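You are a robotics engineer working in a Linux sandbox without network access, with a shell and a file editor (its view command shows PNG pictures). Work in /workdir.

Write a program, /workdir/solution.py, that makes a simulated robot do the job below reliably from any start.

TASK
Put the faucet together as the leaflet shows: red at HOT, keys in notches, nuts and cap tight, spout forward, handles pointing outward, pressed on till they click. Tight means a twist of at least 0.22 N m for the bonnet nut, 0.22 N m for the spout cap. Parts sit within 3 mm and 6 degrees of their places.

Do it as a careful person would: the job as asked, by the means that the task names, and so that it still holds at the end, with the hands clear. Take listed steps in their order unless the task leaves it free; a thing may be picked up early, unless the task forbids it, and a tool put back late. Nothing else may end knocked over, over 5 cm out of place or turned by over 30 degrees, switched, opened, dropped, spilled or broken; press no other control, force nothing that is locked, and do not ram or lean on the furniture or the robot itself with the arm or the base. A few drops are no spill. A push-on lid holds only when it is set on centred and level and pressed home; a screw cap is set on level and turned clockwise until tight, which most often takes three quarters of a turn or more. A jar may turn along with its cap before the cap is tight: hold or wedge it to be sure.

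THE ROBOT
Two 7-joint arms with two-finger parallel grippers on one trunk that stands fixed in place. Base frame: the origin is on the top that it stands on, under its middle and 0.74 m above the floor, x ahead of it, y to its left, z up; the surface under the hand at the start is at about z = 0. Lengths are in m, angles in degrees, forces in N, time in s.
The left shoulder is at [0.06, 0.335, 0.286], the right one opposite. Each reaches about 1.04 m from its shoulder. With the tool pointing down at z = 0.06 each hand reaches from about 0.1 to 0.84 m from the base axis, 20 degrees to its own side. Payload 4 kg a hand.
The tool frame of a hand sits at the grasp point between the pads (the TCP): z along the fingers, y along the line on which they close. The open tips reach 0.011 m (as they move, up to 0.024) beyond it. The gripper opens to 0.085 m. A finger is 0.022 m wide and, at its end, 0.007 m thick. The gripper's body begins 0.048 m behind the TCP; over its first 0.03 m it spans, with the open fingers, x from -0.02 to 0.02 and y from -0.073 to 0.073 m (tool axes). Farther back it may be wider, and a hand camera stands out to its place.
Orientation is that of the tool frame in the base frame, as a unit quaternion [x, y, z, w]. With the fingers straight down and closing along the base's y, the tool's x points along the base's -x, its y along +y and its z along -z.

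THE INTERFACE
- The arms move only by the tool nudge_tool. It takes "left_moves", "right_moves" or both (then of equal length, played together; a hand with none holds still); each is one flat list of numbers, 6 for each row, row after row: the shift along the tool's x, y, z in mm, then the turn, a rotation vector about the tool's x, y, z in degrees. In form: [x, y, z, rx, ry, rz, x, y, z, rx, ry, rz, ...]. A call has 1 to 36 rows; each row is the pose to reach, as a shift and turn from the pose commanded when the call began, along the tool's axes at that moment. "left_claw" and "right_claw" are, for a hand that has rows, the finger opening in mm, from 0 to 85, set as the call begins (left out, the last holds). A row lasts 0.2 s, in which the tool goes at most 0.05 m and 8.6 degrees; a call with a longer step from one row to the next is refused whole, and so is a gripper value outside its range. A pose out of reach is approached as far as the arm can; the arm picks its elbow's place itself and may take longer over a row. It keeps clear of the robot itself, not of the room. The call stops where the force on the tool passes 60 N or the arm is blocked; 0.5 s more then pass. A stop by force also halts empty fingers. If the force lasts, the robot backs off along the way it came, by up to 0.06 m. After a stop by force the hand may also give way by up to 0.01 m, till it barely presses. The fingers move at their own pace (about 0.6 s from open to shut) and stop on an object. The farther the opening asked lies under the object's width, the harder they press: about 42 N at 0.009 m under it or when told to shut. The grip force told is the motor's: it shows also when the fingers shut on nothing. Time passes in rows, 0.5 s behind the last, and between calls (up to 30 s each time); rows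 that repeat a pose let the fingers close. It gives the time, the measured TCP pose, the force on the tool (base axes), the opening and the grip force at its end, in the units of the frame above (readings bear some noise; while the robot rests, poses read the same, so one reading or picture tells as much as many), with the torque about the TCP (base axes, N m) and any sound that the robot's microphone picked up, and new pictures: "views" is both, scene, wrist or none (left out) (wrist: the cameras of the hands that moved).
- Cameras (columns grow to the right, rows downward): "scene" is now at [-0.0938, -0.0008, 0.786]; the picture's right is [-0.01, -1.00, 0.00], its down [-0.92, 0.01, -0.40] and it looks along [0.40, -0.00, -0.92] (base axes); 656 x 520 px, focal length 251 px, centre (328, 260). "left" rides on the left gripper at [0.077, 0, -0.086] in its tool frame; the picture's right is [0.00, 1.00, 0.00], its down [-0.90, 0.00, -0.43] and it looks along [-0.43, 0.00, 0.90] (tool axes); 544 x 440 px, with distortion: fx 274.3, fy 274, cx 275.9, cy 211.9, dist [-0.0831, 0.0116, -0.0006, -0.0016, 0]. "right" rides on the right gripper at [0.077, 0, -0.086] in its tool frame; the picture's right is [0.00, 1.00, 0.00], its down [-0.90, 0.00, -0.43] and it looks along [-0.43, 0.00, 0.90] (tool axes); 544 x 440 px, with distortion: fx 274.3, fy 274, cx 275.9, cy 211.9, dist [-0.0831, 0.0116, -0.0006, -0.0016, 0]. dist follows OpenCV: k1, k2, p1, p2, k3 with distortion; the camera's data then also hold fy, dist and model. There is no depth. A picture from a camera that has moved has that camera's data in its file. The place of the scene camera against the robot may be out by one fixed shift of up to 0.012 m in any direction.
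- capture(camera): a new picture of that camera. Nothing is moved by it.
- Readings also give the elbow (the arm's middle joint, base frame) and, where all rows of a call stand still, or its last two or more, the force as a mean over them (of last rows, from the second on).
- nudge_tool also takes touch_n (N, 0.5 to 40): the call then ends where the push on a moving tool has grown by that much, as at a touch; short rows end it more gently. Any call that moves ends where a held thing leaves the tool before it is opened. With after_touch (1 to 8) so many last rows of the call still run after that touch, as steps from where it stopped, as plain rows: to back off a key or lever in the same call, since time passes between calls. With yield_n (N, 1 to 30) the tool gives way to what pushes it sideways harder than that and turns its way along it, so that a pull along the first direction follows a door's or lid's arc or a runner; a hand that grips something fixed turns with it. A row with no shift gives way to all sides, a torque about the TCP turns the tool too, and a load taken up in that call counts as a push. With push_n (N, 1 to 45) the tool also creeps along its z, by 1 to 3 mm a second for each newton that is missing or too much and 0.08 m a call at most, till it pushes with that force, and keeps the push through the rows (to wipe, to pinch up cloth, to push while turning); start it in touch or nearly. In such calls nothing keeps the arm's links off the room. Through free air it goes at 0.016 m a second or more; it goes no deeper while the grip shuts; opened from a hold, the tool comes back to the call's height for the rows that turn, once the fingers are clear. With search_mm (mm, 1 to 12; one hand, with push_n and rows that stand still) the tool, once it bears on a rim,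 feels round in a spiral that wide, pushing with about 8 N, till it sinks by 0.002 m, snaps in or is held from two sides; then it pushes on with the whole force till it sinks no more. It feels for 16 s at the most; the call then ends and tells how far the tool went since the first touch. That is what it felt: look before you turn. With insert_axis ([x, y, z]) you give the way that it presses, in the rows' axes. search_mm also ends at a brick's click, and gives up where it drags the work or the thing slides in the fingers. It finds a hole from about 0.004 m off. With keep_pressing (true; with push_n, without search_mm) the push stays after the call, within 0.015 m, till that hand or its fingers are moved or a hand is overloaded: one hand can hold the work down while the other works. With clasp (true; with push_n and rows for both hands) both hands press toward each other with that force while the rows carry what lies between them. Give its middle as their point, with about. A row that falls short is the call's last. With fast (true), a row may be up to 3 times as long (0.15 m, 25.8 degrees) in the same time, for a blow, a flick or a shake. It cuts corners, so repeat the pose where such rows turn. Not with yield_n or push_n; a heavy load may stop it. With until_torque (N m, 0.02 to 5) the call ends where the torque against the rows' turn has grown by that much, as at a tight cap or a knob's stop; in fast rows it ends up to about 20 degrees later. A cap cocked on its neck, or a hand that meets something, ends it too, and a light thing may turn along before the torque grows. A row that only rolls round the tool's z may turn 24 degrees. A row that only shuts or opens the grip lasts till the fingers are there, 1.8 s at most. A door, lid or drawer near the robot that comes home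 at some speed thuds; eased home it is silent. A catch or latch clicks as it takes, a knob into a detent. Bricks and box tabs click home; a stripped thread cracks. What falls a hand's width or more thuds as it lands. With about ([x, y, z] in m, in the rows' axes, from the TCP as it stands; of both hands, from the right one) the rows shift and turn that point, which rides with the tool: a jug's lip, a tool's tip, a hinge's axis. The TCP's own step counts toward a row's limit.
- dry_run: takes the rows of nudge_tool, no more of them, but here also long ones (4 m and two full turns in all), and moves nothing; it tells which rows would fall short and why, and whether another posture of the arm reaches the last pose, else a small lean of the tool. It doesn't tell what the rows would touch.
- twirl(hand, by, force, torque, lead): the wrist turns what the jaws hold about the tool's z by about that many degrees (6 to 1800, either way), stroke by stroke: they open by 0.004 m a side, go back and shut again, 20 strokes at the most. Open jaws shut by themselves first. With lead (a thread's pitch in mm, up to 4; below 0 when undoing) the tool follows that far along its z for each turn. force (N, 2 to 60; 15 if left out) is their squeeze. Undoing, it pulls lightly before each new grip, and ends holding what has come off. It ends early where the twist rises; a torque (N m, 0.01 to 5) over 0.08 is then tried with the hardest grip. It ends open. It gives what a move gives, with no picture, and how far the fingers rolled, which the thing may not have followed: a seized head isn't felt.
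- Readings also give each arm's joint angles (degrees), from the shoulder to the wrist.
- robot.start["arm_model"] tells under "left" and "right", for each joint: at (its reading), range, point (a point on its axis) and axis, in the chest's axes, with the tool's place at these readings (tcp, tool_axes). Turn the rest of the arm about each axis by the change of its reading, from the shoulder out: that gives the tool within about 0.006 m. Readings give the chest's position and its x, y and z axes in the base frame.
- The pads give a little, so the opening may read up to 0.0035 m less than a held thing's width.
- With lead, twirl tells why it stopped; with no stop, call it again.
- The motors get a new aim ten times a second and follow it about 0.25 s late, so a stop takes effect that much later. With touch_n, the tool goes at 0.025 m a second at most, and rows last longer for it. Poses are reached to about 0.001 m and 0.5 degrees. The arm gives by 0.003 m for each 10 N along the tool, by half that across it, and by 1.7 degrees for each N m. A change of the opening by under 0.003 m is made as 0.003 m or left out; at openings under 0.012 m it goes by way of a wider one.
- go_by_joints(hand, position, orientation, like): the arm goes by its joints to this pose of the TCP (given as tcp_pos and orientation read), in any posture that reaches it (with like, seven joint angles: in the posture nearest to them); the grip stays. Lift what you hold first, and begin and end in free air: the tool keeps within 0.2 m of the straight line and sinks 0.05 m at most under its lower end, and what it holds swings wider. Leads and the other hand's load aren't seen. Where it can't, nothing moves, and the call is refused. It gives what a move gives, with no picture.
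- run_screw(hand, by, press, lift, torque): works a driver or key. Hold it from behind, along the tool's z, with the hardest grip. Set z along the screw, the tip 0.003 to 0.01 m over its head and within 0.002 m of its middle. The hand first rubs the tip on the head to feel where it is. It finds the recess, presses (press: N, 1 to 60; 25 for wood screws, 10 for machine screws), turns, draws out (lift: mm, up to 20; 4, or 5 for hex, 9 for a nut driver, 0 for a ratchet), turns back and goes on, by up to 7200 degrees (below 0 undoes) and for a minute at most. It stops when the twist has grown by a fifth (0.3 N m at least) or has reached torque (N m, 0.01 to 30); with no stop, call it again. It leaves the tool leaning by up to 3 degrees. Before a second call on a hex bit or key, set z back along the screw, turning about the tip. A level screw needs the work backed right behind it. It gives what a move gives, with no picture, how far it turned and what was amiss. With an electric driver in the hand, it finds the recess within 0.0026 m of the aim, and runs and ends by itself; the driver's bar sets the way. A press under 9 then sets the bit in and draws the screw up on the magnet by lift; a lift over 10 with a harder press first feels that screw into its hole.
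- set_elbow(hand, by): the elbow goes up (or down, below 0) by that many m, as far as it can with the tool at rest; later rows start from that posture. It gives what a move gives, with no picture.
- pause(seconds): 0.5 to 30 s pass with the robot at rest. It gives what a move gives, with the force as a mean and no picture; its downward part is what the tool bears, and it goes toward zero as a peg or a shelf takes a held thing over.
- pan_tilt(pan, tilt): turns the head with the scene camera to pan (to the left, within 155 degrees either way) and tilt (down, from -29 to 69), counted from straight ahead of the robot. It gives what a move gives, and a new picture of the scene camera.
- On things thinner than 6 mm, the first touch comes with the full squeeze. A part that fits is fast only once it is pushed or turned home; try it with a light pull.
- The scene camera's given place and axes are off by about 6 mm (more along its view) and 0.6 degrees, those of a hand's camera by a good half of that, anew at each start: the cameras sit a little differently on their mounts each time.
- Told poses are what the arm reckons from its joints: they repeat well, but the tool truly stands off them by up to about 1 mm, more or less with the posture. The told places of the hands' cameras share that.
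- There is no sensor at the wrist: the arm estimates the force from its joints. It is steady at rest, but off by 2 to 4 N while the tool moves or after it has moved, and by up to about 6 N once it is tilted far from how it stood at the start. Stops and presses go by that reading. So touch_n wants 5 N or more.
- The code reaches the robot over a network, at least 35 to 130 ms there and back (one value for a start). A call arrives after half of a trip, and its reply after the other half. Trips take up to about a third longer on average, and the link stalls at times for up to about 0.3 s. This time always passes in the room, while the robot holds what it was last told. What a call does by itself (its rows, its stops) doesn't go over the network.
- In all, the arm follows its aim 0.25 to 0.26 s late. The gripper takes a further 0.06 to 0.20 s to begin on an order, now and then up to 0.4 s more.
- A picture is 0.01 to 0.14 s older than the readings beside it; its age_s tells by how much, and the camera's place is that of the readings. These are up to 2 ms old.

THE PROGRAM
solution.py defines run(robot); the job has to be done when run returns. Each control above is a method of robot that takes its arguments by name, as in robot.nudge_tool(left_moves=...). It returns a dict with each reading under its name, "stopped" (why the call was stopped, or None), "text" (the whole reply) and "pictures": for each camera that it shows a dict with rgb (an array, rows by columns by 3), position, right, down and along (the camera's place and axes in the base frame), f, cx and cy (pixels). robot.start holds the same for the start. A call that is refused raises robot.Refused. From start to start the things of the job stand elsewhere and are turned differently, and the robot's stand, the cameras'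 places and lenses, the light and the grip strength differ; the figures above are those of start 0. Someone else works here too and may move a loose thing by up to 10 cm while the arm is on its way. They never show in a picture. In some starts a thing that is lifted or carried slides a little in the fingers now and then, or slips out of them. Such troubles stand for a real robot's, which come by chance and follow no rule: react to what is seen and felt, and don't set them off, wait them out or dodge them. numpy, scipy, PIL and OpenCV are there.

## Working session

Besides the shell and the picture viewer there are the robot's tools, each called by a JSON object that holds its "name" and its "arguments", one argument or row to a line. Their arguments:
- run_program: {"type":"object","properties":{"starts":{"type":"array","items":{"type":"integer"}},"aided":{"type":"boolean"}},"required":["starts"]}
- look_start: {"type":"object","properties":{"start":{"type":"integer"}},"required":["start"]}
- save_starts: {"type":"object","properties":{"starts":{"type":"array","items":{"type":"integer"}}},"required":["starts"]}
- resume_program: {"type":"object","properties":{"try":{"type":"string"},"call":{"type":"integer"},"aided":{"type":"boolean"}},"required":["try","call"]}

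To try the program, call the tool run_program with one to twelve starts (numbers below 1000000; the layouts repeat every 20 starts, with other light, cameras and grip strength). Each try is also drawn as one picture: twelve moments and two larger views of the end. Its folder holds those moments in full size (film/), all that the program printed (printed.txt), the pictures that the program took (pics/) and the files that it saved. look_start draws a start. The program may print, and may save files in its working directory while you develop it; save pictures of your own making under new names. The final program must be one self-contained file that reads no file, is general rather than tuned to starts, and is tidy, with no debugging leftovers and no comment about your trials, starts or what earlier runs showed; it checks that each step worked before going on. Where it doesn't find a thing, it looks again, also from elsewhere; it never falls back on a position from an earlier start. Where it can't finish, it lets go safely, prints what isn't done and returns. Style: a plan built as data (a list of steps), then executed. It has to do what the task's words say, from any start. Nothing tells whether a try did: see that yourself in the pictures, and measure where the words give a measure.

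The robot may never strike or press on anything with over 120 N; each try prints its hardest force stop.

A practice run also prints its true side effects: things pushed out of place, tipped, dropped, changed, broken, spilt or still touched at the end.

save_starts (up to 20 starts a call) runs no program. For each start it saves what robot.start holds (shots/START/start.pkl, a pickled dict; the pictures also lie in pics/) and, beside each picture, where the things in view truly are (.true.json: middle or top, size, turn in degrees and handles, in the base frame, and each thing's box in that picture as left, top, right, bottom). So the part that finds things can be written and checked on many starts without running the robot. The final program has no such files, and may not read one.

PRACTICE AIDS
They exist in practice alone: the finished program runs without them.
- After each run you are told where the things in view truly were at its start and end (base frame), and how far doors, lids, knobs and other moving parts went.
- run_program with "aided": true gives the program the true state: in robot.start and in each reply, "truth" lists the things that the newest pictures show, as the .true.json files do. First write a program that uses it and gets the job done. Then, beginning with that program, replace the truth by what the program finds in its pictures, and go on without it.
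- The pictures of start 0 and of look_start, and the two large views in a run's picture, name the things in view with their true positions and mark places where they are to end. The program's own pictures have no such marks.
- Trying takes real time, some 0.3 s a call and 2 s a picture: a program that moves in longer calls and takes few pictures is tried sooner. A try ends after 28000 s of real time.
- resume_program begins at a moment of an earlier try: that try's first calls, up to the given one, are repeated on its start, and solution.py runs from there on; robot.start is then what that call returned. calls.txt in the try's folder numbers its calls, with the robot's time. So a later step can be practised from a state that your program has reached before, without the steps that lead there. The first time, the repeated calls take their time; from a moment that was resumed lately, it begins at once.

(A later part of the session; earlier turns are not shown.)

```bash
cd /workdir && cat src/a_*.py src/c_*.py src/f_*.py
```

```text
"""Puts the faucet together as its leaflet shows.

Every thing has a small geometric model. The models are matched to camera pictures to find the things,
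and serve as obstacles when grasps and arm paths are planned. PLAN, at the end, lists the steps.

Poses are 4x4 matrices in the base frame, lengths are in metres and angles in degrees; only the
models are written in millimetres.
"""
import itertools
from copy import copy
from dataclasses import dataclass
from functools import cached_property, lru_cache

import cv2
import numpy as np
from scipy.interpolate import PchipInterpolator
from scipy.linalg import block_diag
from scipy.spatial.transform import Rotation

MM = 0.001
X, Y, Z = np.eye(3)
UPRIGHT = np.eye(4)
DOWN = np.diag([-1.0, 1.0, -1.0, 1.0])


class Setback(Exception):
    """Something did not work out, but may at another attempt."""


# ---------------------------------------------------------------- poses

def frame(position=(0, 0, 0), rotation=np.eye(3)):
    pose = np.eye(4)
    pose[:3, :3], pose[:3, 3] = rotation, position
    return pose


def shift(x=0.0, y=0.0, z=0.0):
    return frame((x, y, z))


def turn(axis, degrees):
    return frame(rotation=cv2.Rodrigues(np.radians(degrees) * np.asarray(axis, float))[0])


def carry(pose, points):
    return points @ pose[:3, :3].T + pose[:3, 3]


def carry_back(pose, points):
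    return (points - pose[:3, 3]) @ pose[:3, :3]


def invert(pose):
    return np.linalg.inv(pose)


def displaced(pose, change, pivot=np.zeros(3)):
    """The pose after a shift and a turn (rotation vector, radians) in base axes, about a point of its own."""
    rotation = cv2.Rodrigues(np.array(change[3:], float))[0] @ pose[:3, :3]
    return frame(carry(pose, pivot) + change[:3] - rotation @ pivot, rotation)


def difference(pose, origin, pivot=np.zeros(3)):
    """The change that displaces origin to pose."""
    turned = Rotation.from_matrix(pose[:3, :3] @ origin[:3, :3].T)
    return np.r_[carry(pose, pivot) - carry(origin, pivot), turned.as_rotvec()]


def apart(one, other):
    """Distance and angle between two poses."""
    change = difference(one, other)
    return length(change[:3]), np.degrees(length(change[3:]))


def is_near(one, other):
    """Whether two poses are both known and hardly differ."""
    return one is not None and other is not None and np.all(np.less(apart(one, other), (4 * MM, 10)))


def length(vectors):
    return np.sqrt(np.einsum('...i,...i', vectors, vectors))


def unit(vectors):
    return vectors / np.maximum(length(vectors), 1e-12)[..., None]


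def tilt_of(pose):
    return np.degrees(np.arccos(np.clip(pose[2, 2], -1, 1)))


def yaw_of(pose):
    return np.degrees(np.arctan2(pose[1, 0] - pose[0, 1], pose[0, 0] + pose[1, 1]))


def wrapped(degrees):
    return (degrees + 180) % 360 - 180


def grid(*axes):
    return np.stack(np.meshgrid(*axes, indexing='ij'), -1).reshape(-1, len(axes)).astype(float)


def thinned(rows, count):
    """At most count of the rows, spread over all of them."""
    return rows if len(rows) <= count else rows[np.linspace(0, len(rows) - 1, count).astype(int)]


# ---------------------------------------------------------------- the things of the job
# A part's origin is the middle of its foot; keys, levers and the spout's tube lie along its x.
# The body's x points away from the user and its y toward HOT.

SEAT_Y = 101.6


def o_ring(colour, height, radius):
    """The two edges of a thin seal round a part."""
    return lathe(colour, (height - 0.9, radius), (height + 0.9, radius))


def cartridge(colour):
    shapes = [lathe(colour, (0, 9.7), (35.3, 9.7)), lathe('brass', (35.3, 4.8), (60.3, 4.8)), o_ring(colour, 8.4, 9.7)]
    key = Thing('key', [Block('white', (9, 13.6), (-1.9, 1.9), (19, 32.5))])
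    grasps = (round_grasps(10, 42, [0]) + round_grasps(10, 43, [-20, 20]) + round_grasps(10, 44.5, [-45, -35, 35, 45])
              + round_grasps(19.5, 8, [-90, -70, 70, 90], bite=4)
              + round_grasps(10, 47, [-90, -70, 70, 90], bite=4, penalty=0.5) + end_grasps(60.3, 3))
    for grasp in grasps:
        grasp.penalty += 0.4 * (1 - grasp.tool[0, 0])
    return Thing(f'{colour} cartridge', shapes, [UPRIGHT, turn(Y, -90)], grasps, True, key, berth=0.002)


def nut():
    shapes = [lathe('chrome', (0, 19.7), (20, 19.6), bore=15.6, rims=(0,)),
              lathe('chrome', (20, 19.6), (24, 19.4), bore=5.9, rims=(-1,)),
              lathe('chrome', (20, 15.6), (21, 15.6), bore=5.9, rims=(0,))]
    grasps = (round_grasps(38.5, 5, [0]) + round_grasps(38.5, 10, [-45, -20, 20, 45], final=False)
              + round_grasps(38.5, 14, [-135, 135, 180]) + round_grasps(38.5, 12, [-90, 90], bite=6)
              + end_grasps(24, 0))
    return Thing('bonnet nut', shapes, [UPRIGHT, turn(Y, 90), turn(Y, 180)], grasps, True)


def diverter():
    shapes = [lathe('pale', (0, 5.8), (1.8, 7.3), (24.2, 7.3)), o_ring('pale', 7.3, 7.3),
              lathe('pale', (24.2, 5.9), (39, 5.9), (40, 5.1), rims=(-1,))]
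    grasps = (round_grasps(12, 29.5, [0]) + round_grasps(12, 33, [-20, 20]) + round_grasps(12, 31, [-35, 35])
              + round_grasps(14.5, 11, [-45, 45], bite=-2.5) + round_grasps(14.5, 12, [-90, 90], bite=4)
              + round_grasps(14.5, 3, [-110, -90, -70, 70, 90, 110], bite=2, penalty=1.5)
              + round_grasps(12, 36, [-90, -70, 70, 90], bite=2, penalty=1.5) + end_grasps(40, 2))
    return Thing('diverter', shapes, [UPRIGHT, turn(Y, 90)], grasps, True)


def ring():
    grasps = (round_grasps(44, 1.7, [0]) + round_grasps(44, 4.5, [-15, 15], penalty=1)
              + round_grasps(44, 3.9, [-90, -50, 50, 90], bite=4) + end_grasps(7.7, -8))
    shapes = [lathe('dark', (0, 21.9), (7.7, 21.9), bore=14.6)]
    return Thing('bearing ring', shapes, [UPRIGHT, turn(Y, 90)], grasps, True, set_downs=[UPRIGHT, turn(Y, 40)],
                 reversible=True)


def spout():
    path = [(19, 24.4), (40, 31.3), (70, 44.4), (120, 70.8), (148, 84.6), (169, 87.3), (182, 79.3), (188.5, 47)]
    shapes = [lathe('chrome', (0, 20.7), (49.5, 20.7), bore=14),
              Tube('chrome', *[(x, 0, z, 9.5) for x, z in path], rims=(-1,))]
    rolls = [(0, 12)] + [(side * roll, bite) for roll, bite in ((20, 11), (45, 9), (50, 4), (62, 6), (90, 7))
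                         for side in (1, -1)]
    grasps = [Grasp(shift(x * MM, 0, z * MM) @ turn((0.9, 0, 0.435), roll), spin, 19, pitch, bite, final=x == 70,
                    penalty=abs(roll) / 25 + (spin == 0) + abs(x - 70) / 8)
              for x, z in ((70, 44.4), (52, 36.2), (92, 55.6)) for spin in (0, 180) for roll, bite in rolls
              for pitch in range(-40, 41, 20) if x > 60 or abs(pitch) < 30]
    on_nozzle, on_side = turn(Y, 14), [turn(X, side * 90) @ turn(Z, -side * 3.4) for side in (1, -1)]
    tipping = [on_nozzle, turn(X, 10) @ on_nozzle, turn(X, -10) @ on_nozzle, *on_side]
    return Thing('spout', shapes, [UPRIGHT, on_nozzle, *on_side], grasps, set_downs=tipping)


def cap():
    shapes = [lathe('chrome', (0, 20), (25, 20), bore=14.3, rims=(0,)), lathe('chrome', (25, 20), (30.4, 17)),
              lathe('chrome', (30.4, 17), (33.2, 8), (34, 0.1), rims=())]
    grasps = (round_grasps(39.5, 8, [0]) + round_grasps(39.5, 10, [-45, -20, 20, 45], final=False)
              + round_grasps(39.5, 16, [-135, 135, 180]) + round_grasps(39.5, 13, [-90, 90], bite=6)
              + end_grasps(34, 6))
    return Thing('spout cap', shapes, [UPRIGHT, turn(Y, 90), turn(Y, 180)], grasps, True)


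def handle(colour):
    shapes = [lathe('chrome', (0, 18.6), (33.4, 10.5), bore=5.4), lathe(colour, (33.4, 8.8), (34.5, 8.8), rims=(-1,)),
              Block('chrome', (8, 71.8), (-6.5, 6.5), (22.6, 31.3), bevel=3.3)]
    grasps = [Grasp(shift(x * MM, 0, 27 * MM), spin, 12.7, pitch, 8, penalty=(x - 29) / 20 + (spin == 0) / 2)
              for x, lean in ((29, 20), (45, 40), (60, 40)) for spin in (0, 180) for pitch in range(-lean, 41, 20)]
    round_tip = [(55, 4), (75, 4), (95, 4), (115, 4), (133, -3), (146, -1), (160, 1.5), (180, 4), (200, 1.5)]
    grasps += [Grasp(shift(x * MM, 0, 27 * MM) @ turn(Y, angle), spin, 12.7, bite=bite, penalty=2.8 - bite / 4)
               for x in (35, 55) for angle, bite in round_tip if x > 50 or angle > 150 for spin in (0, 180)]
    grasps += [grasp for grasp in round_grasps(35.5, 8, [-90, 90], bite=3, penalty=2) if grasp.tool[0, 2] > -0.6]
    grasps += [Grasp(shift(x * MM, 0, 27 * MM) @ turn(Z, angle) @ turn(Y, 90), spin, 8.7, bite=4, aside=aside,
                     penalty=abs(aside) / 4)
               for x in (35, 58) for angle in range(-110, 111, 20) if x > 50 or abs(angle) > 60
               for spin in (90, 270) for aside in (0, -6, 6)[:3 if x > 50 else 1]]
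    on_side, lever_up = [turn(X, side * 101) @ turn(Z, -side * 6) for side in (1, -1)], turn(Y, -102)
    tipping = [UPRIGHT, turn(Y, -25), turn(X, 28), turn(X, -28), *on_side, lever_up]
    return Thing(f'{colour} handle', shapes, [UPRIGHT, *on_side, turn(Y, 177), lever_up], grasps, set_downs=tipping)


def socket(y, heights, radius, bore=0):
    """Something on the body that a part goes into or over."""
    return Thing('socket', [lathe('brass', *[(z, radius) for z in heights], at=(0, y), bore=bore, rims=(-1,))])


POST = socket(0, (72, 142), 13.1, 8.7)
HOT_SEAT, COLD_SEAT = (socket(y, (72, 97.2), 14.5, 10.7) for y in (SEAT_Y, -SEAT_Y))
HOT_STEM, COLD_STEM = (socket(y, (112, 132.3), 4.8) for y in (SEAT_Y, -SEAT_Y))


def body():
    shapes = [Block('brown', (-60, 60), (-150, 150), (0, 52), bevel=3),
              Block('chrome', (-26.2, 26.2), (-131, 131), (45, 72), bevel=4)]
    shapes += [Block('white', (-56.1, -33.7), (y - 30.3, y + 30.3), (52.2, 52.4)) for y in (SEAT_Y, -SEAT_Y)]
    return Thing('faucet body', shapes + POST.shapes + HOT_SEAT.shapes + COLD_SEAT.shapes)


def board():
    shapes = [Block('wood', (-144.5, 144.5), (-149.5, 149.5), (0, 9)),
              lathe('wood', (9, 12.8), (41, 12.8), at=(109.7, 115.2), rims=(-1,)),
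              lathe('wood', (9, 16), (60.5, 16), at=(-76, 115.2), bore=12.2, rims=(-1,))]
    return Thing('board', shapes)


def leaflet():
    shapes = [Block('white', (0, 3), (-210, 210), (8, 305)), Block('white', (0, 3), (-20, 20), (0, 8))]
    return Thing('leaflet', shapes, [turn(Y, 30)], berth=0.004)


def easel():
    """The foot of the stand that the leaflet leans on."""
    return Thing('easel', [Block('dark', (15, 193), (-210, 210), (0, 20))])


def open_fingers():
    """The pale faces that the wide open fingers turn to their hand's camera, in the tool frame."""
    spans = (-49.25, -44.2), (44.2, 49.25)
    return Thing('fingers', [Block('pale', (10.9, 11), span, (-26.8, 7.25)) for span in spans])


def robot_stand():
    shapes = [lathe('white', (0, 50), (340, 54), at=(60, y)) for y in (335, -335)]
    shapes += [lathe('dark', (0, 49), (50, 49)), Block('dark', (-50, 73), (-34, 34), (50, 92)),
               Tube('dark', (0, 0, 60, 24), (-160, 0, 760, 28)), Block('dark', (-210, -50), (-80, 80), (720, 880))]
    return Thing('robot', shapes, berth=0.004)


# ---------------------------------------------------------------- arms and hands

UPPER_ARM, FOREARM, WRIST_TO_TCP = 0.4208, 0.3143, 0.3095
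JOINT_RANGES = np.array([(-168, 168), (-120, 120), (-168, 168), (18, 143), (-110, 110), (12, 113), (-169, 169)])
WIDE_OPEN = 0.085


def hand_balls(opening):
    """The hand as rows of (x, y, z, radius) in the tool frame."""
    inner, tips, share = opening / 2 / MM, tip_reach(opening) / MM, opening / WIDE_OPEN
    finger = [(x, inner + 3.5, tips - back, 3.6) for x in (-7.5, -2.5, 2.5, 7.5) for back in (3.5, 9, 14)]
    finger += [(x, inner + 6, tips - back, 6.3) for x in (-7, 0, 7) for back in (20, 28, 36)]
    finger += [(x, inner + 8, tips - 47, 9) for x in (-10, 0, 10)] + [(x, inner + 22, tips - 51, 10) for x in (-5, 5)]
    knuckle = np.array([0, 55 + 7 * share, -64 - 24 * share, 13])
    finger += [knuckle, (knuckle + (0, inner + 22, tips - 51, 13)) / 2]
    middle = [(0, y, -68, 20) for y in (-30, -10, 10, 30)] + [(0, 0, z, 42) for z in (-105, -135)]
    return np.vstack([finger, np.array(finger) * (1, -1, 1, 1), middle]) * MM


WRIST_BALLS = np.array([(83, 0, -100, 30), (52, 0, -128, 26), (52, -20, -168, 32), (52, 20, -168, 32),
                        (0, 0, -180, 50), (0, 0, -225, 52), (0, 0, -270, 56), (0, 0, -310, 60)]) * MM


class Arm:
    """One arm's kinematics and its last readings. Joint angles are mirrored so that both arms count alike."""

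    def __init__(self, name, side):
        self.name, self.side, self.shoulder = name, side, np.array([0.06, side * 0.335, 0.286])
        self.signs = np.array([-side, 1, side, 1, side, 1, side])
        self.camera = Camera()
        self.tool = self.aim = self.joints = self.opening = self.force = None
        self.load = self.grip = self.first_grip = None
        self.trail = []

    def read(self, reply):
        rotation = Rotation.from_quat(reply[f'{self.name}_orientation']).as_matrix()
        self.tool = frame(reply[f'{self.name}_tcp_pos'], rotation)
        self.joints = np.array(reply[f'{self.name}_joint angles']) * self.signs
        self.opening = reply[f'{self.name}_width']
        self.force = np.array(reply[f'{self.name}_force'])

    def posture(self, tool, twist=0.0, checked=True):
        """Joint angles that reach a tool pose with the given third joint, or None."""
        way = carry(tool, -WRIST_TO_TCP * Z) - self.shoulder
        cosine = (way @ way - UPPER_ARM ** 2 - FOREARM ** 2) / (2 * UPPER_ARM * FOREARM)
        elbow, third = np.arccos(np.clip(cosine, -1, 1)), np.radians(twist)
        ahead, aside = FOREARM * np.sin(elbow) * np.array([np.cos(third), np.sin(third)])
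        out = np.sqrt(max(way[:2] @ way[:2] - aside ** 2, 0))
        first = np.arctan2(way[1], way[0]) - np.arctan2(aside, out)
        second = np.arctan2(out, way[2]) - np.arctan2(ahead, UPPER_ARM + FOREARM * np.cos(elbow))
        upper = np.degrees([first, second, third, elbow])
        rest = (turn(Z, upper[0]) @ turn(Y, upper[1]) @ turn(Z, twist) @ turn(Y, upper[3])).T @ tool
        wrist = np.degrees([np.arctan2(rest[1, 2], rest[0, 2]), np.arccos(np.clip(rest[2, 2], -1, 1)),
                            np.arctan2(-rest[2, 1], rest[2, 0])])
        joints = np.r_[upper, wrist]
        reached = out > 0.1 and np.all((joints >= JOINT_RANGES[:, 0]) & (joints <= JOINT_RANGES[:, 1]))
        before_mast = -self.side * joints[0] < np.interp(joints[1], (35, 55), (100, 80))
        return joints if reached and before_mast or not checked else None

    def skeleton(self, joints):
        """Elbows, wrists and tool poses for rows of joint angles."""
        upper = Rotation.from_euler('ZYZ', joints[:, :3], degrees=True)
        fore = upper * Rotation.from_euler('Y', joints[:, 3:4], degrees=True)
        hand = fore * Rotation.from_euler('ZYZ', joints[:, 4:] + (0, 0, 180), degrees=True)
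        elbows = self.shoulder + upper.apply(UPPER_ARM * Z)
        wrists = elbows + fore.apply(FOREARM * Z)
        tools = np.tile(np.eye(4), (len(joints), 1, 1))
        tools[:, :3, :3], tools[:, :3, 3] = hand.as_matrix(), wrists + hand.apply(WRIST_TO_TCP * Z)
        return elbows, wrists, tools

    def link_balls(self, joints):
        """Upper arm and forearm as balls, for rows of joint angles."""
        elbows, wrists, _ = self.skeleton(joints)
        centres = [self.shoulder + share * (elbows - self.shoulder) for share in np.linspace(0.45, 1, 5)]
        centres += [elbows + share * (wrists - elbows) for share in (0.2, 0.4, 0.6, 0.8)]
        return np.concatenate([np.stack(centres, 1), np.full((len(joints), len(centres), 1), 0.062)], -1)

    def balls(self, wrist=True):
        """The arm as it stands now."""
        local = np.vstack([hand_balls(self.opening), WRIST_BALLS[0 if wrist else len(WRIST_BALLS):]])
        links = self.link_balls(self.joints[None])[0]
        root = np.linspace(np.r_[self.shoulder, 0.075], links[0], 4)[:-1]
        return np.vstack([placed(self.tool[None], local)[0], links, root])


def placed(poses, balls):
    """The balls at each of the poses."""
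    centres = balls[:, :3] @ poses[:, :3, :3].transpose(0, 2, 1) + poses[:, None, :3, 3]
    return np.concatenate([centres, np.broadcast_to(balls[:, 3:], (*centres.shape[:2], 1))], -1)


def load_balls(thing, grip):
    """A thing that is held at the pose grip, as balls in the tool frame."""
    points = carry(grip, thinned(thing.skin[:, :3], 90))
    return np.c_[points, np.full(len(points), MM)]


class Room:
    """The table, the walls (rows of outward normal and distance) and the things, as obstacles."""

    def __init__(self, things):
        self.things, self.walls = things, []

    def gaps(self, balls, ignore=(), table=True):
        """The free space round each of the balls, up to 5 cm."""
        centres, radii = balls.reshape(-1, 4)[:, :3], balls.reshape(-1, 4)[:, 3]
        gaps = np.minimum(centres[:, 2] - radii if table else 1, np.full(len(radii), 0.05))
        for wall in self.walls:
            gaps = np.minimum(gaps, wall[3] - centres @ wall[:3] - radii)
        for thing in self.things:
            if thing.pose is not None and thing not in ignore:
                near = np.flatnonzero(length(centres - thing.centre) - radii < thing.reach + 0.05)
                if len(near):
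                    gap = thing.distance(carry_back(thing.pose, centres[near])) - radii[near] - thing.berth
                    gaps[near] = np.minimum(gaps[near], gap)
        return gaps.reshape(balls.shape[:-1])
```

```bash
cd /workdir && cat src/g_*.py src/i_*.py
```

```text
# ---------------------------------------------------------------- moving and looking

TWISTS = (0, 25, -25, 50, -50)
TRAVEL_GAP = 0.018
PARKED = np.array([0, -12, 0, 45, 0, 110, 0])
TUCKED = np.array([0, -5, 0, 95, 0, 90, 0])


def effort(one, other):
    """Roughly the seconds that a move between two postures takes."""
    return np.abs((one - other) * (1, 1, 1, 1, 1, 1, 0.6)).max() / 40


def roundabout(start, goal, free):
    """A route by way of random postures, grown from both ends until they meet; or None."""
    random, trees = np.random.default_rng(0), ([[start]], [[goal]])
    for _ in range(200):
        via = start + (goal - start) * random.uniform(-0.3, 1.3, 7) + random.normal(0, 12, 7)
        via, links = np.clip(via, JOINT_RANGES[:, 0] + 3, JOINT_RANGES[:, 1] - 3), []
        for tree in trees:
            way = min(tree, key=lambda way: effort(way[-1], via) + 0.3 * len(way))
            if free(way[-1], via):
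                tree.append(way + [via])
                links.append(way)
        if len(links) == 2:
            return links[0] + [via] + links[1][::-1]
    return None


class Rig:
    """The robot in its room: moves the arms clear of obstacles and takes pictures."""

    def __init__(self, robot, room):
        self.robot, self.room = robot, room
        self.arms = [Arm('left', 1), Arm('right', -1)]
        self.head = Camera()
        self.parked, self.sounds = set(), ''
        self.note(robot.start)

    def note(self, reply):
        self.sounds += reply.get('heard') or ''
        for arm in self.arms:
            arm.read(reply)
            if arm.aim is None or reply['stopped'] or np.any(np.greater(apart(arm.aim, arm.tool), (2.5 * MM, 1.5))):
                arm.aim = arm.tool
        return reply

    def other(self, arm):
        return self.arms[arm is self.arms[0]]

    def view(self, picture, arm=None):
        balls = np.vstack([each.balls(wrist=each is not arm) for each in self.arms])
        return View(picture, arm.camera if arm else self.head, balls)

    def snap(self, arm=None):
        name = arm.name if arm else 'scene'
        return self.view(self.robot.capture(camera=name)['pictures'][name], arm)

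    def turn_head(self, pan):
        reply = self.note(self.robot.pan_tilt(pan=float(pan), tilt=62))
        return self.view(reply['pictures']['scene'])

    def clearance(self, arm, joints, opening=None, ignore=(), both=True, loaded=True, ground=True):
        """The least free space round the arm and its load, for each row of joint angles."""
        local = [hand_balls(arm.opening if opening is None else opening), WRIST_BALLS]
        if loaded and arm.load:
            local, ignore = local + [load_balls(arm.load, arm.grip)], (*ignore, arm.load)
        balls = np.concatenate([placed(arm.skeleton(joints)[2], np.vstack(local)), arm.link_balls(joints)], 1)
        gaps = self.room.gaps(balls, ignore)
        if not ground:
            gaps[balls[..., 2] - balls[..., 3] < gaps + 10 * MM] = 0.05
        if both:
            others = self.other(arm).balls()
            for other in others[others[:, 3] > 0.009]:
                gaps = np.minimum(gaps, length(balls[..., :3] - other[:3]) - balls[..., 3] - min(other[3], 0.058))
        return gaps.min(1)

    def route(self, arm, goal):
        """Postures that lead from the present one to the goal with room to spare, or None."""
        def detours(joints):
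            tool = arm.skeleton(joints[None])[2][0]
            raised = [arm.posture(shift(z=rise) @ tool, joints[2]) for rise in (0.06, 0.15)]
            heading = arm.side * max(arm.side * (joints[0] + joints[2]), -65)
            tucked = TUCKED + np.r_[heading, np.zeros(5), np.clip(joints[6], -165, 165)]
            return [[]] + [[via] for via in raised if via is not None] + [[tucked]]

        def free(one, other):
            key = (*one, *other)
            if key not in gaps:
                gaps[key] = self.clearance(arm, np.linspace(one, other, 3 + int(np.abs(other - one).max() / 2.5))).min()
            return gaps[key] >= needed

        start = arm.posture(arm.tool, arm.joints[2], checked=False)
        start += np.round((arm.joints - start) / 360) * 360
        ends, gaps = self.clearance(arm, np.array([start, goal])), {}
        ways_out = detours(start) + [arm.trail[:-1 - back:-1] for back in range(1, len(arm.trail) + 1)]
        routes = [[start, *first, *second, goal] for first in ways_out for second in detours(goal)]
        routes.sort(key=lambda route: sum(effort(a, b) + 0.5 for a, b in zip(route, route[1:])))
        for wanted in (TRAVEL_GAP, TRAVEL_GAP / 2):
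            needed = min(wanted, ends[0] - 2 * MM, max(ends[1] - 2 * MM, 3 * MM))
            route = next((route for route in routes if all(map(free, route, route[1:]))), None)
            if route or ends[1] > needed and (route := roundabout(start, goal, free)):
                return route
        return None

    def travel(self, arm, goal):
        """Takes the arm to a posture, after parking the other one."""
        self.park(self.other(arm))
        self.follow_route(arm, goal)

    def follow_route(self, arm, goal):
        route = self.route(arm, goal)
        if route is None:
            raise Setback(f'no free way for the {arm.name} arm')
        self.parked.discard(arm)
        arm.trail = (arm.trail + route[:-1])[-6:]
        for one, other in zip(route, route[1:]):
            self.swing(arm, one, other)

    def swing(self, arm, one, other):
        """Takes the arm from one posture to the other: in halves where the way is long or is refused, and
        straight where even a short one is."""
        spans, tool, reply = np.abs(other - one), arm.skeleton(other[None])[2][0], None
        if spans[:6].max() < 65:
            try:
                reply = self.robot.go_by_joints(
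                    hand=arm.name, position=tool[:3, 3].tolist(), like=(other * arm.signs).tolist(),
                    orientation=Rotation.from_matrix(tool[:3, :3]).as_quat().tolist())
                arm.aim = tool
                self.note(reply)
            except self.robot.Refused:
                reply = self.slide(arm, tool, 0.015) if spans.max() < 20 else None
        if reply is None:
            self.swing(arm, one, (one + other) / 2)
            self.swing(arm, (one + other) / 2, other)
        elif reply['stopped']:
            raise Setback(f'the {arm.name} arm was stopped: {reply["stopped"]}')

    def park(self, arm):
        """Raises the arm out of the other's way and out of the head camera's view."""
        if arm in self.parked:
            return
        goals = np.array([PARKED + (heading, 0, 0, 0, 0, 0, roll) for heading in (0, 20, -20, 40, -40, 60, -60)
                          for roll in (np.clip(arm.joints[6], -165, 165), 0)])
        gaps = np.minimum(self.clearance(arm, goals), TRAVEL_GAP)
        for index in np.argsort(-gaps, kind='stable'):
            if gaps[index] > 0 and self.route(arm, goals[index]):
                self.follow_route(arm, goals[index])
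                self.parked.add(arm)
                return
        raise Setback(f'no place to park the {arm.name} arm')

    def nudge(self, arm, poses, opening=None, **options):
        """Takes the tool through the poses, one row each."""
        changes = invert(arm.aim) @ np.array(poses)
        rows = np.c_[changes[:, :3, 3] / MM, Rotation.from_matrix(changes[:, :3, :3]).as_rotvec(degrees=True)]
        options[f'{arm.name}_moves'] = rows.ravel().tolist()
        if opening is not None:
            options[f'{arm.name}_claw'] = float(opening / MM)
        reply = self.robot.nudge_tool(**options)
        arm.aim = poses[-1]
        return self.note(reply)

    def slide(self, arm, goal, stride=0.03, **options):
        """Takes the tool straight to a pose."""
        distance, angle = apart(goal, arm.aim)
        rows, change = min(36, 1 + int(max(distance / stride, angle / 7))), difference(goal, arm.aim)
        return self.nudge(arm, [displaced(arm.aim, change * (k + 1) / rows) for k in range(rows)], **options)

    def set_fingers(self, arm, opening):
        self.nudge(arm, [arm.aim], opening)

    def viewpoints(self, arm, target, distance):
        """Postures with free space round them in which the hand's camera sees the target, and their sight lines."""
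        found = []
        for yaw, pitch in itertools.product(range(0, 360, 20), (0, 20, -15)):
            tool = turn(Z, yaw) @ DOWN @ turn(Y, pitch)
            sight = (tool @ CAMERA_MOUNT)[:3, :3] @ unit(np.array([0, -0.15, 1]))
            tool[:3, 3] = target - distance * sight - (tool @ CAMERA_MOUNT)[:3, 3]
            joints = arm.posture(tool)
            if joints is not None:
                found.append((joints, sight))
        if not found:
            return []
        gaps = self.clearance(arm, np.array([joints for joints, _ in found]), WIDE_OPEN, both=False)
        lines = np.array([target - np.linspace(0.4, 0.7, 8)[:, None] * distance * sight for _, sight in found])
        in_sight = self.room.gaps(np.concatenate([lines, np.zeros((len(found), 8, 1))], -1)).min(1) > 0.005
        return [each for each, free in zip(found, (gaps > TRAVEL_GAP) & in_sight) if free]

    def look_round(self, arm, target, distances, variety=35, facing=Z):
        """Views of the target, one from each distance, the first against facing, all about variety degrees apart."""
        def worth(option):
            if not views:
                return np.degrees(np.arccos(np.clip(option[1] @ facing, -1, 1))) / 6 - effort(arm.joints, option[0])
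            angles = [np.degrees(np.arccos(np.clip(option[1] @ unit(target - view.eye), -1, 1))) for view in views]
            return min(angles + [variety]) / 6 - effort(arm.joints, option[0])

        views = []
        self.park(self.other(arm))
        for distance in distances:
            options = self.viewpoints(arm, target, distance) or self.viewpoints(arm, target, distance + 0.06)
            for joints, _ in sorted(options, key=worth, reverse=True)[:4]:
                try:
                    self.travel(arm, joints)
                except Setback:
                    continue
                if arm.opening < WIDE_OPEN - 5 * MM:
                    self.set_fingers(arm, WIDE_OPEN)
                views.append(self.snap(arm))
                break
        return views



# ---------------------------------------------------------------- choosing grasps

APPROACH = 0.05  # from how far back the open fingers come in


@dataclass
class Stance:
    """How an arm holds a part at a pose: its tool pose there, the way to lift, the postures before and after."""
    cost: float
    tool: np.ndarray
    opening: float
    lift: np.ndarray
    backed_off: np.ndarray
    lifted: np.ndarray


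@dataclass
class Move:
    """One carrying of a part, from where it is to the target pose."""
    arm: Arm
    grasp: Grasp
    pick: Stance
    place: Stance
    target: np.ndarray
    final: bool

    @property
    def cost(self):
        return self.grasp.penalty + self.pick.cost + self.place.cost + effort(self.pick.lifted, self.place.lifted) / 8


class Planner:
    """Finds the moves that take one part to its place, by way of the table where one grasp will not do."""

    def __init__(self, bench, part):
        self.bench, self.rig, self.part = bench, bench.rig, part
        self.stances, self.rises, self.least_gap = {}, {}, 0.8 * MM

    def rise(self, pose):
        """How far the part has to be lifted from a pose to be clear of what is round it."""
        key = np.round(carry(pose, np.array([0 * Z, Z])), 3).tobytes() if self.part.round else pose.tobytes()
        if key not in self.rises:
            rises = np.arange(0.03, 0.125, 0.005)
            balls = placed(np.array([shift(z=rise) @ pose for rise in rises]), load_balls(self.part, UPRIGHT))
            gaps = np.minimum(self.bench.room.gaps(balls, [self.part]).min(1), TRAVEL_GAP + MM)
            self.rises[key] = rises[np.argmax(gaps >= gaps.max() - MM / 2)]
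        return self.rises[key]

    def stance(self, arm, grasp, pose):
        tool = pose @ grasp.tool
        key = arm, grasp.width, (np.round(tool, 4) + 0.0).tobytes()
        if key not in self.stances:
            self.stances[key] = self.find_stance(arm, grasp, tool, pose) if tool[2, 2] < -0.35 else None
        return self.stances[key]

    def find_stance(self, arm, grasp, tool, pose):
        def gap(opening, way, shares):
            tools = np.array([frame(share * way) @ tool for share in shares])
            return self.bench.room.gaps(placed(tools, np.vstack([hand_balls(opening), WRIST_BALLS])), [self.part]).min()

        back, lean = -APPROACH * tool[:3, 2], tilt_of(tool @ DOWN)
        lifts = [self.rise(pose) * Z] + [1.5 * back + 0.01 * Z] * (pose is self.part.pose)
        up = next((way for way in lifts if gap(grasp.width, way, (0, 0.25, 0.5, 0.75, 1)) > self.least_gap), None)
        if up is None or self.staleness(tool) > 5:
            return None
        for spare in (0.024, 0.014, 0.008):
            opening = grasp.width + spare
            tightest = gap(opening, back, (0, 0.25, 0.6))
            if opening <= WIDE_OPEN and tightest > self.least_gap and gap(opening, back, [1]) > 5 * MM:
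                break
        else:
            return None
        for twist in TWISTS:
            postures = (arm.posture(frame(way) @ tool, twist) for way in (0 * Z, back, up))
            joints = np.array(list(itertools.takewhile(lambda row: row is not None, postures)))
            if len(joints) < 3 or np.ptp(joints, axis=0).max() > 45:
                continue
            if self.bench.room.gaps(arm.link_balls(joints)).min() > 8 * MM:
                to_limits = np.min(np.minimum(joints - JOINT_RANGES[:, 0], JOINT_RANGES[:, 1] - joints))
                beside = self.rig.clearance(arm, joints[:1], opening, [self.part], False, False, False).min()
                cost = (12 * MM / max(beside + MM, MM) + max(1 - tightest / (3 * MM), 0) + 0.024 / spare
                        + abs(twist) / 40 + 3 / (to_limits + 3) + lean / 50 + (lean / 50) ** 4 + self.staleness(tool)
                        + 3 * (up is not lifts[0]))
                return Stance(cost, tool, opening, up, *joints[1:])
        return None

    def staleness(self, tool):
        """A penalty for being like the earlier approaches to the part, which have not settled the matter."""
        unlike = np.array([apart(tool @ flip, earlier) for earlier in self.part.approaches
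                           for flip in (UPRIGHT, turn(Z, 180))]).reshape(-1, 2) / (0.015, 30)
        return 3 * np.exp(-length(unlike) ** 2).sum()

    def moves(self, source, targets, final=False):
        """The moves from the source pose to one of the targets, the best first."""
        found = []
        for arm, grasp in itertools.product(self.rig.arms, self.part.grasps):
            pick = (grasp.final or not final) and self.stance(arm, grasp, source)
            for target in targets if pick else ():
                lying = self.part.round and abs(target[2, 2]) < 0.9
                for pose in [target @ turn(Z, half - grasp.spin) for half in (0, 180)] if lying else [target]:
                    place = self.stance(arm, grasp, pose)
                    found += [Move(arm, grasp, pick, place, pose, final)] if place else []
        return sorted(found, key=lambda move: move.cost)

    def free_spots(self, near):
        """Places on the table with room for the part and a hand, the handiest first."""
        spots = grid(*[np.arange(low, high, 0.03) for low, high in zip(*WORK_AREA)], [0])
        radius = min(self.part.reach, 0.05)
        spots = spots[self.bench.on_table(spots, radius + 0.06)]
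        gaps = self.bench.room.gaps(np.c_[spots + 0.005 * Z, np.full(len(spots), radius + 0.01)], [self.part], False)
        spans = np.array([length((spots - arm.shoulder)[:, :2]) for arm in self.rig.arms])
        costs = length(spots - near) + 2 * np.maximum(np.abs(spans - 0.46).max(0) - 0.14, 0) - 6 * gaps
        chosen = []
        for i in np.argsort(costs):
            if gaps[i] > 0.012 and len(chosen) < 7 and all(length(spots[i] - other) > 0.08 for other in chosen):
                chosen.append(spots[i])
        return chosen

    def table_poses(self, spot, way):
        """The part set down on a spot in one way, turned in all directions that there is room for and that
        have not been tried."""
        way = frame(-carry(way, self.part.middle) * (1, 1, 0)) @ way
        poses = np.array([frame(spot) @ turn(Z, yaw) @ way for yaw in range(0, 360, 30)])
        balls = placed(poses, load_balls(self.part, UPRIGHT))
        return [pose for pose in poses[self.bench.room.gaps(balls, [self.part], table=False).min(1) > 0.012]
                if all(apart(pose, earlier)[0] > 0.02 or apart(pose, earlier)[1] > 20 for earlier in self.part.stops)]

    def first_move(self, source, goal, spots, stops, ways):
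        """The first move toward the goal with so many stops on the spots, each more upright than the last; or None."""
        if not stops:
            spins = range(0, 360, 15) if self.part.round and self.part.key is None else [0]
            return next(iter(self.moves(source, [goal @ turn(Z, spin) for spin in spins], True)), None)
        for spot, way in itertools.product(spots, ways):
            better = [other for other in ways if tilt_of(other) < tilt_of(way) - 20]
            if (stops > 1) != (tilt_of(way) > 45):
                continue
            tried = set()
            for move in self.moves(source, self.table_poses(spot, way)):
                settled = self.bench.at_rest(self.part, move.target)
                key = np.round(settled[:3, 2 if self.part.round and stops > 1 else 0], 1).tobytes()
                if key not in tried and self.first_move(settled, goal, [spot], stops - 1, better):
                    return move
                tried.add(key)
        return None

    def next_move(self, goal, direct=True):
        """The next move toward the goal: with the fewest stops, and with room to spare if there is one.
        Where no whole way can be foreseen, any move to a free spot; None if no hand can get at the part."""
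        source, here = self.part.pose, self.part.centre * (1, 1, 0)
        spots = self.free_spots((here + goal[:3, 3] * (1, 1, 0)) / 2) + [here]
        for self.least_gap in (0.8 * MM, -1.5 * MM):
            self.stances = {}
            for stops in range(1 - direct, 3):
                move = self.first_move(source, goal, spots, stops, self.part.set_downs)
                if move:
                    return move
        return self.move_aside(spots)

    def move_aside(self, spots):
        """A move that leaves the part on one of the spots, as upright as can be; or None."""
        as_it_lies = self.part.grounded(frame(rotation=self.part.pose[:3, :3]))
        for way, spot in itertools.product([*self.part.set_downs, as_it_lies], spots):
            for move in self.moves(self.part.pose, self.table_poses(spot, way)):
                return move
        return None

    def hold(self, grasps):
        """The best arm, grasp and stance for working on the part where it is."""
        options = [(arm, grasp, stance) for arm in self.rig.arms for grasp in grasps
                   if (stance := self.stance(arm, grasp, self.part.pose))]
        if not options:
            raise Setback(f'no hand can get at the {self.part.name}')
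        return min(options, key=lambda o: o[1].penalty + o[2].cost + effort(o[0].joints, o[2].backed_off) / 4)

    def way_down(self, arm):
        """A pose on the table for the part that the arm holds, and the stance for it."""
        grasp = Grasp(UPRIGHT, 0, arm.opening / MM)
        grasp.tool = invert(arm.first_grip)
        spins = [turn(Z, spin) for spin in (range(0, 360, 30) if self.part.round else [0])]
        ways = [*self.part.set_downs, self.part.grounded(frame(rotation=(arm.tool @ arm.grip)[:3, :3]))]
        for way, spot in itertools.product(ways, self.free_spots(arm.tool[:3, 3] * (1, 1, 0))):
            options = [(pose @ spin, stance) for pose in self.table_poses(spot, way) for spin in spins
                       if (stance := self.stance(arm, grasp, pose @ spin))]
            if options:
                return min(options, key=lambda option: option[1].cost + effort(arm.joints, option[1].lifted) / 4)
        raise Setback(f'no place to put the {self.part.name} down')
```

```bash
cd /workdir && cat dev/lib.py && cat dev/trace.py && ls runs | tail -25
```

```text
import glob,json,pickle,os,sys,time
os.environ["OMP_NUM_THREADS"]=os.environ["OPENBLAS_NUM_THREADS"]="1"
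_src=''.join(open(f).read() for f in sorted(glob.glob('/workdir/src/*.py')))
exec(compile(_src,'/tmp/all.py','exec')); open('/tmp/all.py','w').write(_src)
np.set_printoptions(precision=2,suppress=True,linewidth=200)
def load(png):
    d=json.load(open(png[:-4]+'.json')); d['rgb']=cv2.imread(png)[:,:,::-1].copy(); d['file']=png; return d
def save(f,im): cv2.imwrite(f,np.ascontiguousarray(im[:,:,::-1]))
def truth(s):
    T={}
    for c in ('scene','left','right'):
        for t in json.load(open(f'/workdir/shots/{s}/pics/000_{c}.true.json'))['things']: T[(t['name'],tuple(t['centre']))]=t
    return list(T.values())
def tiles(ims,cols):
    H=max(i.shape[0] for i in ims); W=max(i.shape[1] for i in ims)
    ims=[cv2.copyMakeBorder(i,0,H-i.shape[0]+2,0,W-i.shape[1]+2,0) for i in ims]
    while len(ims)%cols: ims.append(np.zeros_like(ims[0]))
    return np.vstack([np.hstack(ims[i:i+cols]) for i in range(0,len(ims),cols)])
def overlay(v,things,size=380,spots=False,pad=1.25,gain=1.3,draw=True):
    if not isinstance(things,list): things=[things]
    t=things[0]; uv=v.project(carry(t.pose,t.skin[::7,:3])); lo,hi=uv.min(0),uv.max(0); c=(lo+hi)/2; w=max(hi-lo)*pad+6; s=size/w
    M=np.array([[s,0,size/2-s*c[0]],[0,s,size/2-s*c[1]]]); im=cv2.warpAffine(v.rgb,M,(size,size),flags=cv2.INTER_CUBIC)
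    im=np.clip(im*float(gain),0,255).astype(np.uint8)
    if draw:
      for t in things:
        e,sp,col=t.seen_from(v.eye,t.pose,400)
        for p in (v.project(e[:,:3])-c)*s+size/2: cv2.circle(im,tuple(np.round(np.clip(p,-9999,9999)*16).astype(int)),10,(0,255,0),-1,cv2.LINE_AA,4)
        if spots:
            for p in (v.project(sp)-c)*s+size/2: cv2.circle(im,tuple(np.round(p).astype(int)),1,(255,0,255),-1)
    return im
def make(name):
    return {'red cartridge':lambda:cartridge('red'),'blue cartridge':lambda:cartridge('blue'),'diverter valve':diverter,'bearing ring':ring,'spout':spout,'bonnet nut':nut,'hot handle':lambda:handle('red'),'cold handle':lambda:handle('blue'),'spout cap':cap,'leaflet':leaflet,'faucet parts board':board,'faucet body':body}[name]()
def true_pose(t,th):
    n=t['name']; yaw=t['yaw']+(90 if n in('leaflet','faucet parts board','faucet body') else 180 if 'handle' in n else -90 if n=='spout' else 0)
    if n=='leaflet': return frame([*t['centre'][:2],0])@turn(Z,yaw)@shift(-.101)@th.rests[0]
    return frame(t['centre'])@turn(Z,yaw)@frame(-th.middle)
def world(s):
    out=[]
    for t in truth(s):
        th=make(t['name']); th.pose=true_pose(t,th); th.true=t; out.append(th)
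    return out
RUNS={int(d.split('start')[1]):d for d in sorted(glob.glob('/workdir/runs/01[123]_start*')) if os.path.exists(d+'/log.pkl')}
def dataset(s,cal=True):
    """views (with .tag,.cam) of a collected run, truth world, cameras"""
    d=RUNS[s]; log=pickle.load(open(d+'/log.pkl','rb')); fs=[f for f in sorted(glob.glob(d+'/pics/*.png')) if not os.path.basename(f).startswith('000')]
    arms=[Arm('left',1),Arm('right',-1)]; cams={'left':arms[0].camera,'right':arms[1].camera,'scene':Camera()}; V=[]
    for f,l in zip(fs,log):
        for a,(t,j,o) in zip(arms,l['arms']): a.tool,a.joints,a.opening=t,j,o
        v=View(load(f),cams[l['cam']],np.vstack([a.balls(wrist=a.name!=l['cam']) for a in arms])); v.tag,v.cam,v.file=l['tag'],l['cam'],f; V.append(v)
    if cal and os.path.exists(d+'/cal.pkl'):
        for k,e in pickle.load(open(d+'/cal.pkl','rb')).items(): cams[k].error=e
    return V,world(s%20),cams
def named(W,n): return [t for t in W if t.name==n][0]
class _Fake:
    def __init__(s): s.start=pickle.load(open('/workdir/shots/0/start.pkl','rb'))
class Replay:
    """views and bench states of a traced run"""
    def __init__(s,d):
        s.d=glob.glob(f'/workdir/runs/{d}')[-1]; s.S=pickle.load(open(s.d+'/views.pkl','rb'))
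        s.fs=[f for f in sorted(glob.glob(s.d+'/pics/*.png'),key=lambda f:int(os.path.basename(f).split('_')[0])) if not os.path.basename(f).startswith('000')]
        s.job=Job(_Fake()); s.b=s.job.bench; s.rig=s.b.rig; s.arms={a.name:a for a in s.rig.arms}
    def state(s,i):
        S=s.S[i]; b=s.b
        for t,p,f in zip(b.room.things,S['poses'],S['fitted']): t.pose,t.fitted=p,f
        b.room.walls=S['walls']; b.body_poses={s.arms[n]:p for n,p in S['body_poses'].items()}
        if S['table']:
            c,h,p=S['table']; b.table=Thing('table',[Block('table',*np.c_[c-h,c+h]/MM)]); b.table.pose=p
        for n,c in (('left',s.rig.arms[0].camera),('right',s.rig.arms[1].camera),('scene',s.rig.head)): c.error,c.table_tone=S['cams'][n]
        for a,(t,j,o,l,g) in zip(s.rig.arms,S['arms']): a.tool,a.aim,a.joints,a.opening,a.load,a.grip=t,t,j,o,None if l is None else b.parts[l],g
        return s.arms.get(S['cam'])
    def view(s,i):
        a=s.state(i); assert s.S[i]['cam'] in s.fs[i],(s.S[i]['cam'],s.fs[i]); v=s.rig.view(load(s.fs[i]),a); v.arm=a; return v
    def views(s,ids,state=None):
        V=[s.view(i) for i in ids]; s.state(ids[-1] if state is None else state); return V
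    def part(s,n): return [p for p in s.b.parts if p.name.startswith(n)][0]
def held(R,i,size=300,pad=1.6,draw=True,nxt=False):
    g=R.S[i+1]['arms'] if nxt else None
    v=R.view(i); a=v.arm; t=a.load; t.pose=a.tool@(g[a.name=='right'][4] if nxt else a.grip)
    im=overlay(v,[t],size,pad=pad,draw=False)
    uv=v.project(carry(t.pose,t.skin[::7,:3])); lo,hi=uv.min(0),uv.max(0); c=(lo+hi)/2; s=size/(max(hi-lo)*pad+6)
    if draw:
        for p in (v.project(showing(t,t.pose,v,R.b.screens(t),400)[0][:,:3])-c)*s+size/2: cv2.circle(im,tuple(np.round(p*16).astype(int)),9,(0,255,0),-1,cv2.LINE_AA,4)
    cv2.putText(im,str(i),(3,14),0,.5,(255,255,0)); t.pose=None; return im
# ---- development tracing (not part of the final program)
import functools, pickle, resource, time
np.set_printoptions(precision=1, suppress=True, linewidth=200)
_WALL = globals().get('_WALL', 5400)
class _T: w0 = time.time(); spent = {}; t = 0; truth = {}; log = open('trace.txt', 'w'); n = 0; job = None; views = []
def _say(*a):
    print(f'{_T.t:6.1f} #{_T.n}', *a, file=_T.log, flush=True)
class _Robot:
    def __init__(s, r): s.r = r; s.start = r.start; s.Refused = r.Refused; s.see(r.start)
    def see(s, reply):
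        seen = {}
        for t in reply.get('truth') or []: seen.setdefault(t['name'], []).append(t)
        if reply.get('pictures'): _T.truth = seen
    def __getattr__(s, name):
        def call(**kw):
            w, t = time.time(), _T.t
            if w - _T.w0 > _WALL: raise SystemExit('out of test time')
            try: reply = getattr(s.r, name)(**kw)
            except s.r.Refused as e:
                _say('REFUSED', name, e); raise
            _T.n += 1; _T.t = reply.get('time_s', _T.t); s.see(reply)
            _T.spent[name] = _T.spent.get(name, 0) + np.array([1, time.time() - w, _T.t - t])
            if reply.get('stopped') or reply.get('heard') or name == 'twirl':
                _say('   ', name, str(reply.get('stopped'))[:70].replace('the force on the tool changed by as mu', 'touch'), reply.get('heard') or '', reply.get('fingers rolled', ''), *[reply.get(h + '_force') for h in ('left', 'right') if h + '_moves' in kw])
            return reply
        return call
def _err(part, pose):
    n = {'red handle': 'hot handle', 'blue handle': 'cold handle', 'diverter': 'diverter valve'}.get(part.name, part.name)
    if pose is None or n not in _T.truth: return ''
    c = carry(pose, part.middle); t = min(_T.truth[n], key=lambda t: length(np.array(t['centre']) - c))
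    yaw = t['yaw'] + (90 if 'body' in n else 180 if 'handle' in n else -90 if n == 'spout' else 0)
    return f"err{(c - t['centre']) * 1000} tilt {tilt_of(pose):.0f}/{t['tilt']}" + ('' if part.round and not part.key else f' yaw {wrapped(yaw_of(pose) - yaw):.1f}')
def _wrap(cls, name, after):
    f = getattr(cls, name)
    @functools.wraps(f)
    def g(*a, **k):
        r = f(*a, **k); after(r, *a); return r
    setattr(cls, name, g)
def _state(b):
    return dict(poses=[t.pose for t in b.room.things], fitted=[t.fitted for t in b.room.things], walls=b.room.walls, table=b.table and (b.table.shapes[0].centre, b.table.shapes[0].half, b.table.pose),
                cams={n: (c.error, c.table_tone) for n, c in (('left', b.rig.arms[0].camera), ('right', b.rig.arms[1].camera), ('scene', b.rig.head))},
                arms=[(a.tool, a.joints, a.opening, a.load and b.parts.index(a.load), a.grip) for a in b.rig.arms], body_poses={a.name: p for a, p in b.body_poses.items()}, truth=_T.truth, n=_T.n)
def _viewed(v, rig, picture, arm=None):
    if _T.job:
        v.index = len(_T.views); _T.views.append(dict(cam=arm.name if arm else 'scene', **_state(_T.job.bench)))
_wrap(Rig, 'view', _viewed)
def _v(v): return f'v{getattr(v, "index", -1)}'
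_last = {}
_wrap(Bench, 'measure', lambda r, b, p, pose, views: _last.update(score=r[0], views=views))
_wrap(Bench, 'inspect', lambda r, b, p: _say('  inspect', p.name, *map(_v, _last['views']), f"{_last['score']:.2f}", 'at', p.pose[:3, 3] * 1000, f'tilt {tilt_of(p.pose):.0f}', '' if r else 'NOKEY', _err(p, p.pose)))
_wrap(Bench, 'confirm', lambda r, b, p, v: _say('  confirm', _v(v), f'{agreement(p, p.pose, [v], b.screens(p))[0][0]:.2f}', _err(p, p.pose)))
_wrap(Bench, 'locate_socket', lambda r, b, s, a, v: _say('  socket', (r - b.body_poses[a])[:3, 3] * 1000, f'{agreement(b.body, r, [v], [t for t in b.parts if t.pose is not None])[0][0]:.2f}', _err(b.body, r)))
_wrap(Bench, 'find_parts', lambda r, b, *a: _say('  found; missing', [p.name for p in b.missing()], f'v{len(_T.views) - 1} cpu {time.process_time():.0f}'))
_wrap(Planner, 'next_move', lambda m, p, *a: _say('  move NONE') if m is None else _say('  move', m.arm.name, 'final' if m.final else f'to {m.target[:3, 3] * 1000} tilt {tilt_of(m.target):.0f}', f'cost {m.cost:.1f} lean {tilt_of(m.pick.tool @ DOWN):.0f}>{tilt_of(m.place.tool @ DOWN):.0f} open {m.pick.opening * 1000:.0f}'))
_wrap(Bench, 'rummage', lambda r, b, p, spot, views: _say('    rummage', p.name, *map(_v, views), spot * 1000, f'{r[0]:.2f}', _err(p, r[1])))
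_wrap(Hands, 'lower', lambda r, *a: _say(f'  lowered {r * 1000:.1f}'))
_wrap(Hands, 'close_on', lambda r, h, p, a, g, s: _say('  closed', f'{a.opening * 1000:.1f}/{g.width * 1000:.1f}'))
_cg = Bench.check_grip
def _check(b, arm, v):
    old = arm.grip; _cg(b, arm, v); p = arm.load; pose = arm.tool @ arm.grip
    _say('  grip', _v(v), f'{confidence(p, pose, [v], b.screens(p)):.2f} z {pose[2, 3] * 1000:.1f} moved', difference(arm.grip, old) * [1e3, 1e3, 1e3, 57, 57, 57], _err(p, pose))
Bench.check_grip = _check
_co = Job.carry_out
def _carry(job, step):
    _T.job = job; _say(step.words.upper(), f'[wall {time.time() - _T.w0:.0f} cpu {time.process_time():.0f} rss {resource.getrusage(0).ru_maxrss // 1024}]'); r = _co(job, step)
    pickle.dump(_T.views, open('views.pkl', 'wb')); return r
Job.carry_out = _carry
_si = Setback.__init__
def _setback(s, *a): _si(s, *a); _say('SETBACK', *a)
Setback.__init__ = _setback
_run = run
def run(robot):
    try: _run(_Robot(robot))
    except SystemExit as e: _say(e); print(e)
    finally: pickle.dump(_T.views, open('views.pkl', 'wb')); _say('END', f'wall {time.time() - _T.w0:.0f} cpu {time.process_time():.0f}', {k: v.round().tolist() for k, v in _T.spent.items()})
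017_start13
017_start15
017_start17
017_start19
017_start3
017_start7
017_start8
018_start101
018_start105
018_start107
018_start108
018_start110
018_start113
018_start115
018_start117
018_start118
020_start200
020_start202
020_start203
020_start204
020_start206
020_start209
020_start212
020_start215
020_start216
```

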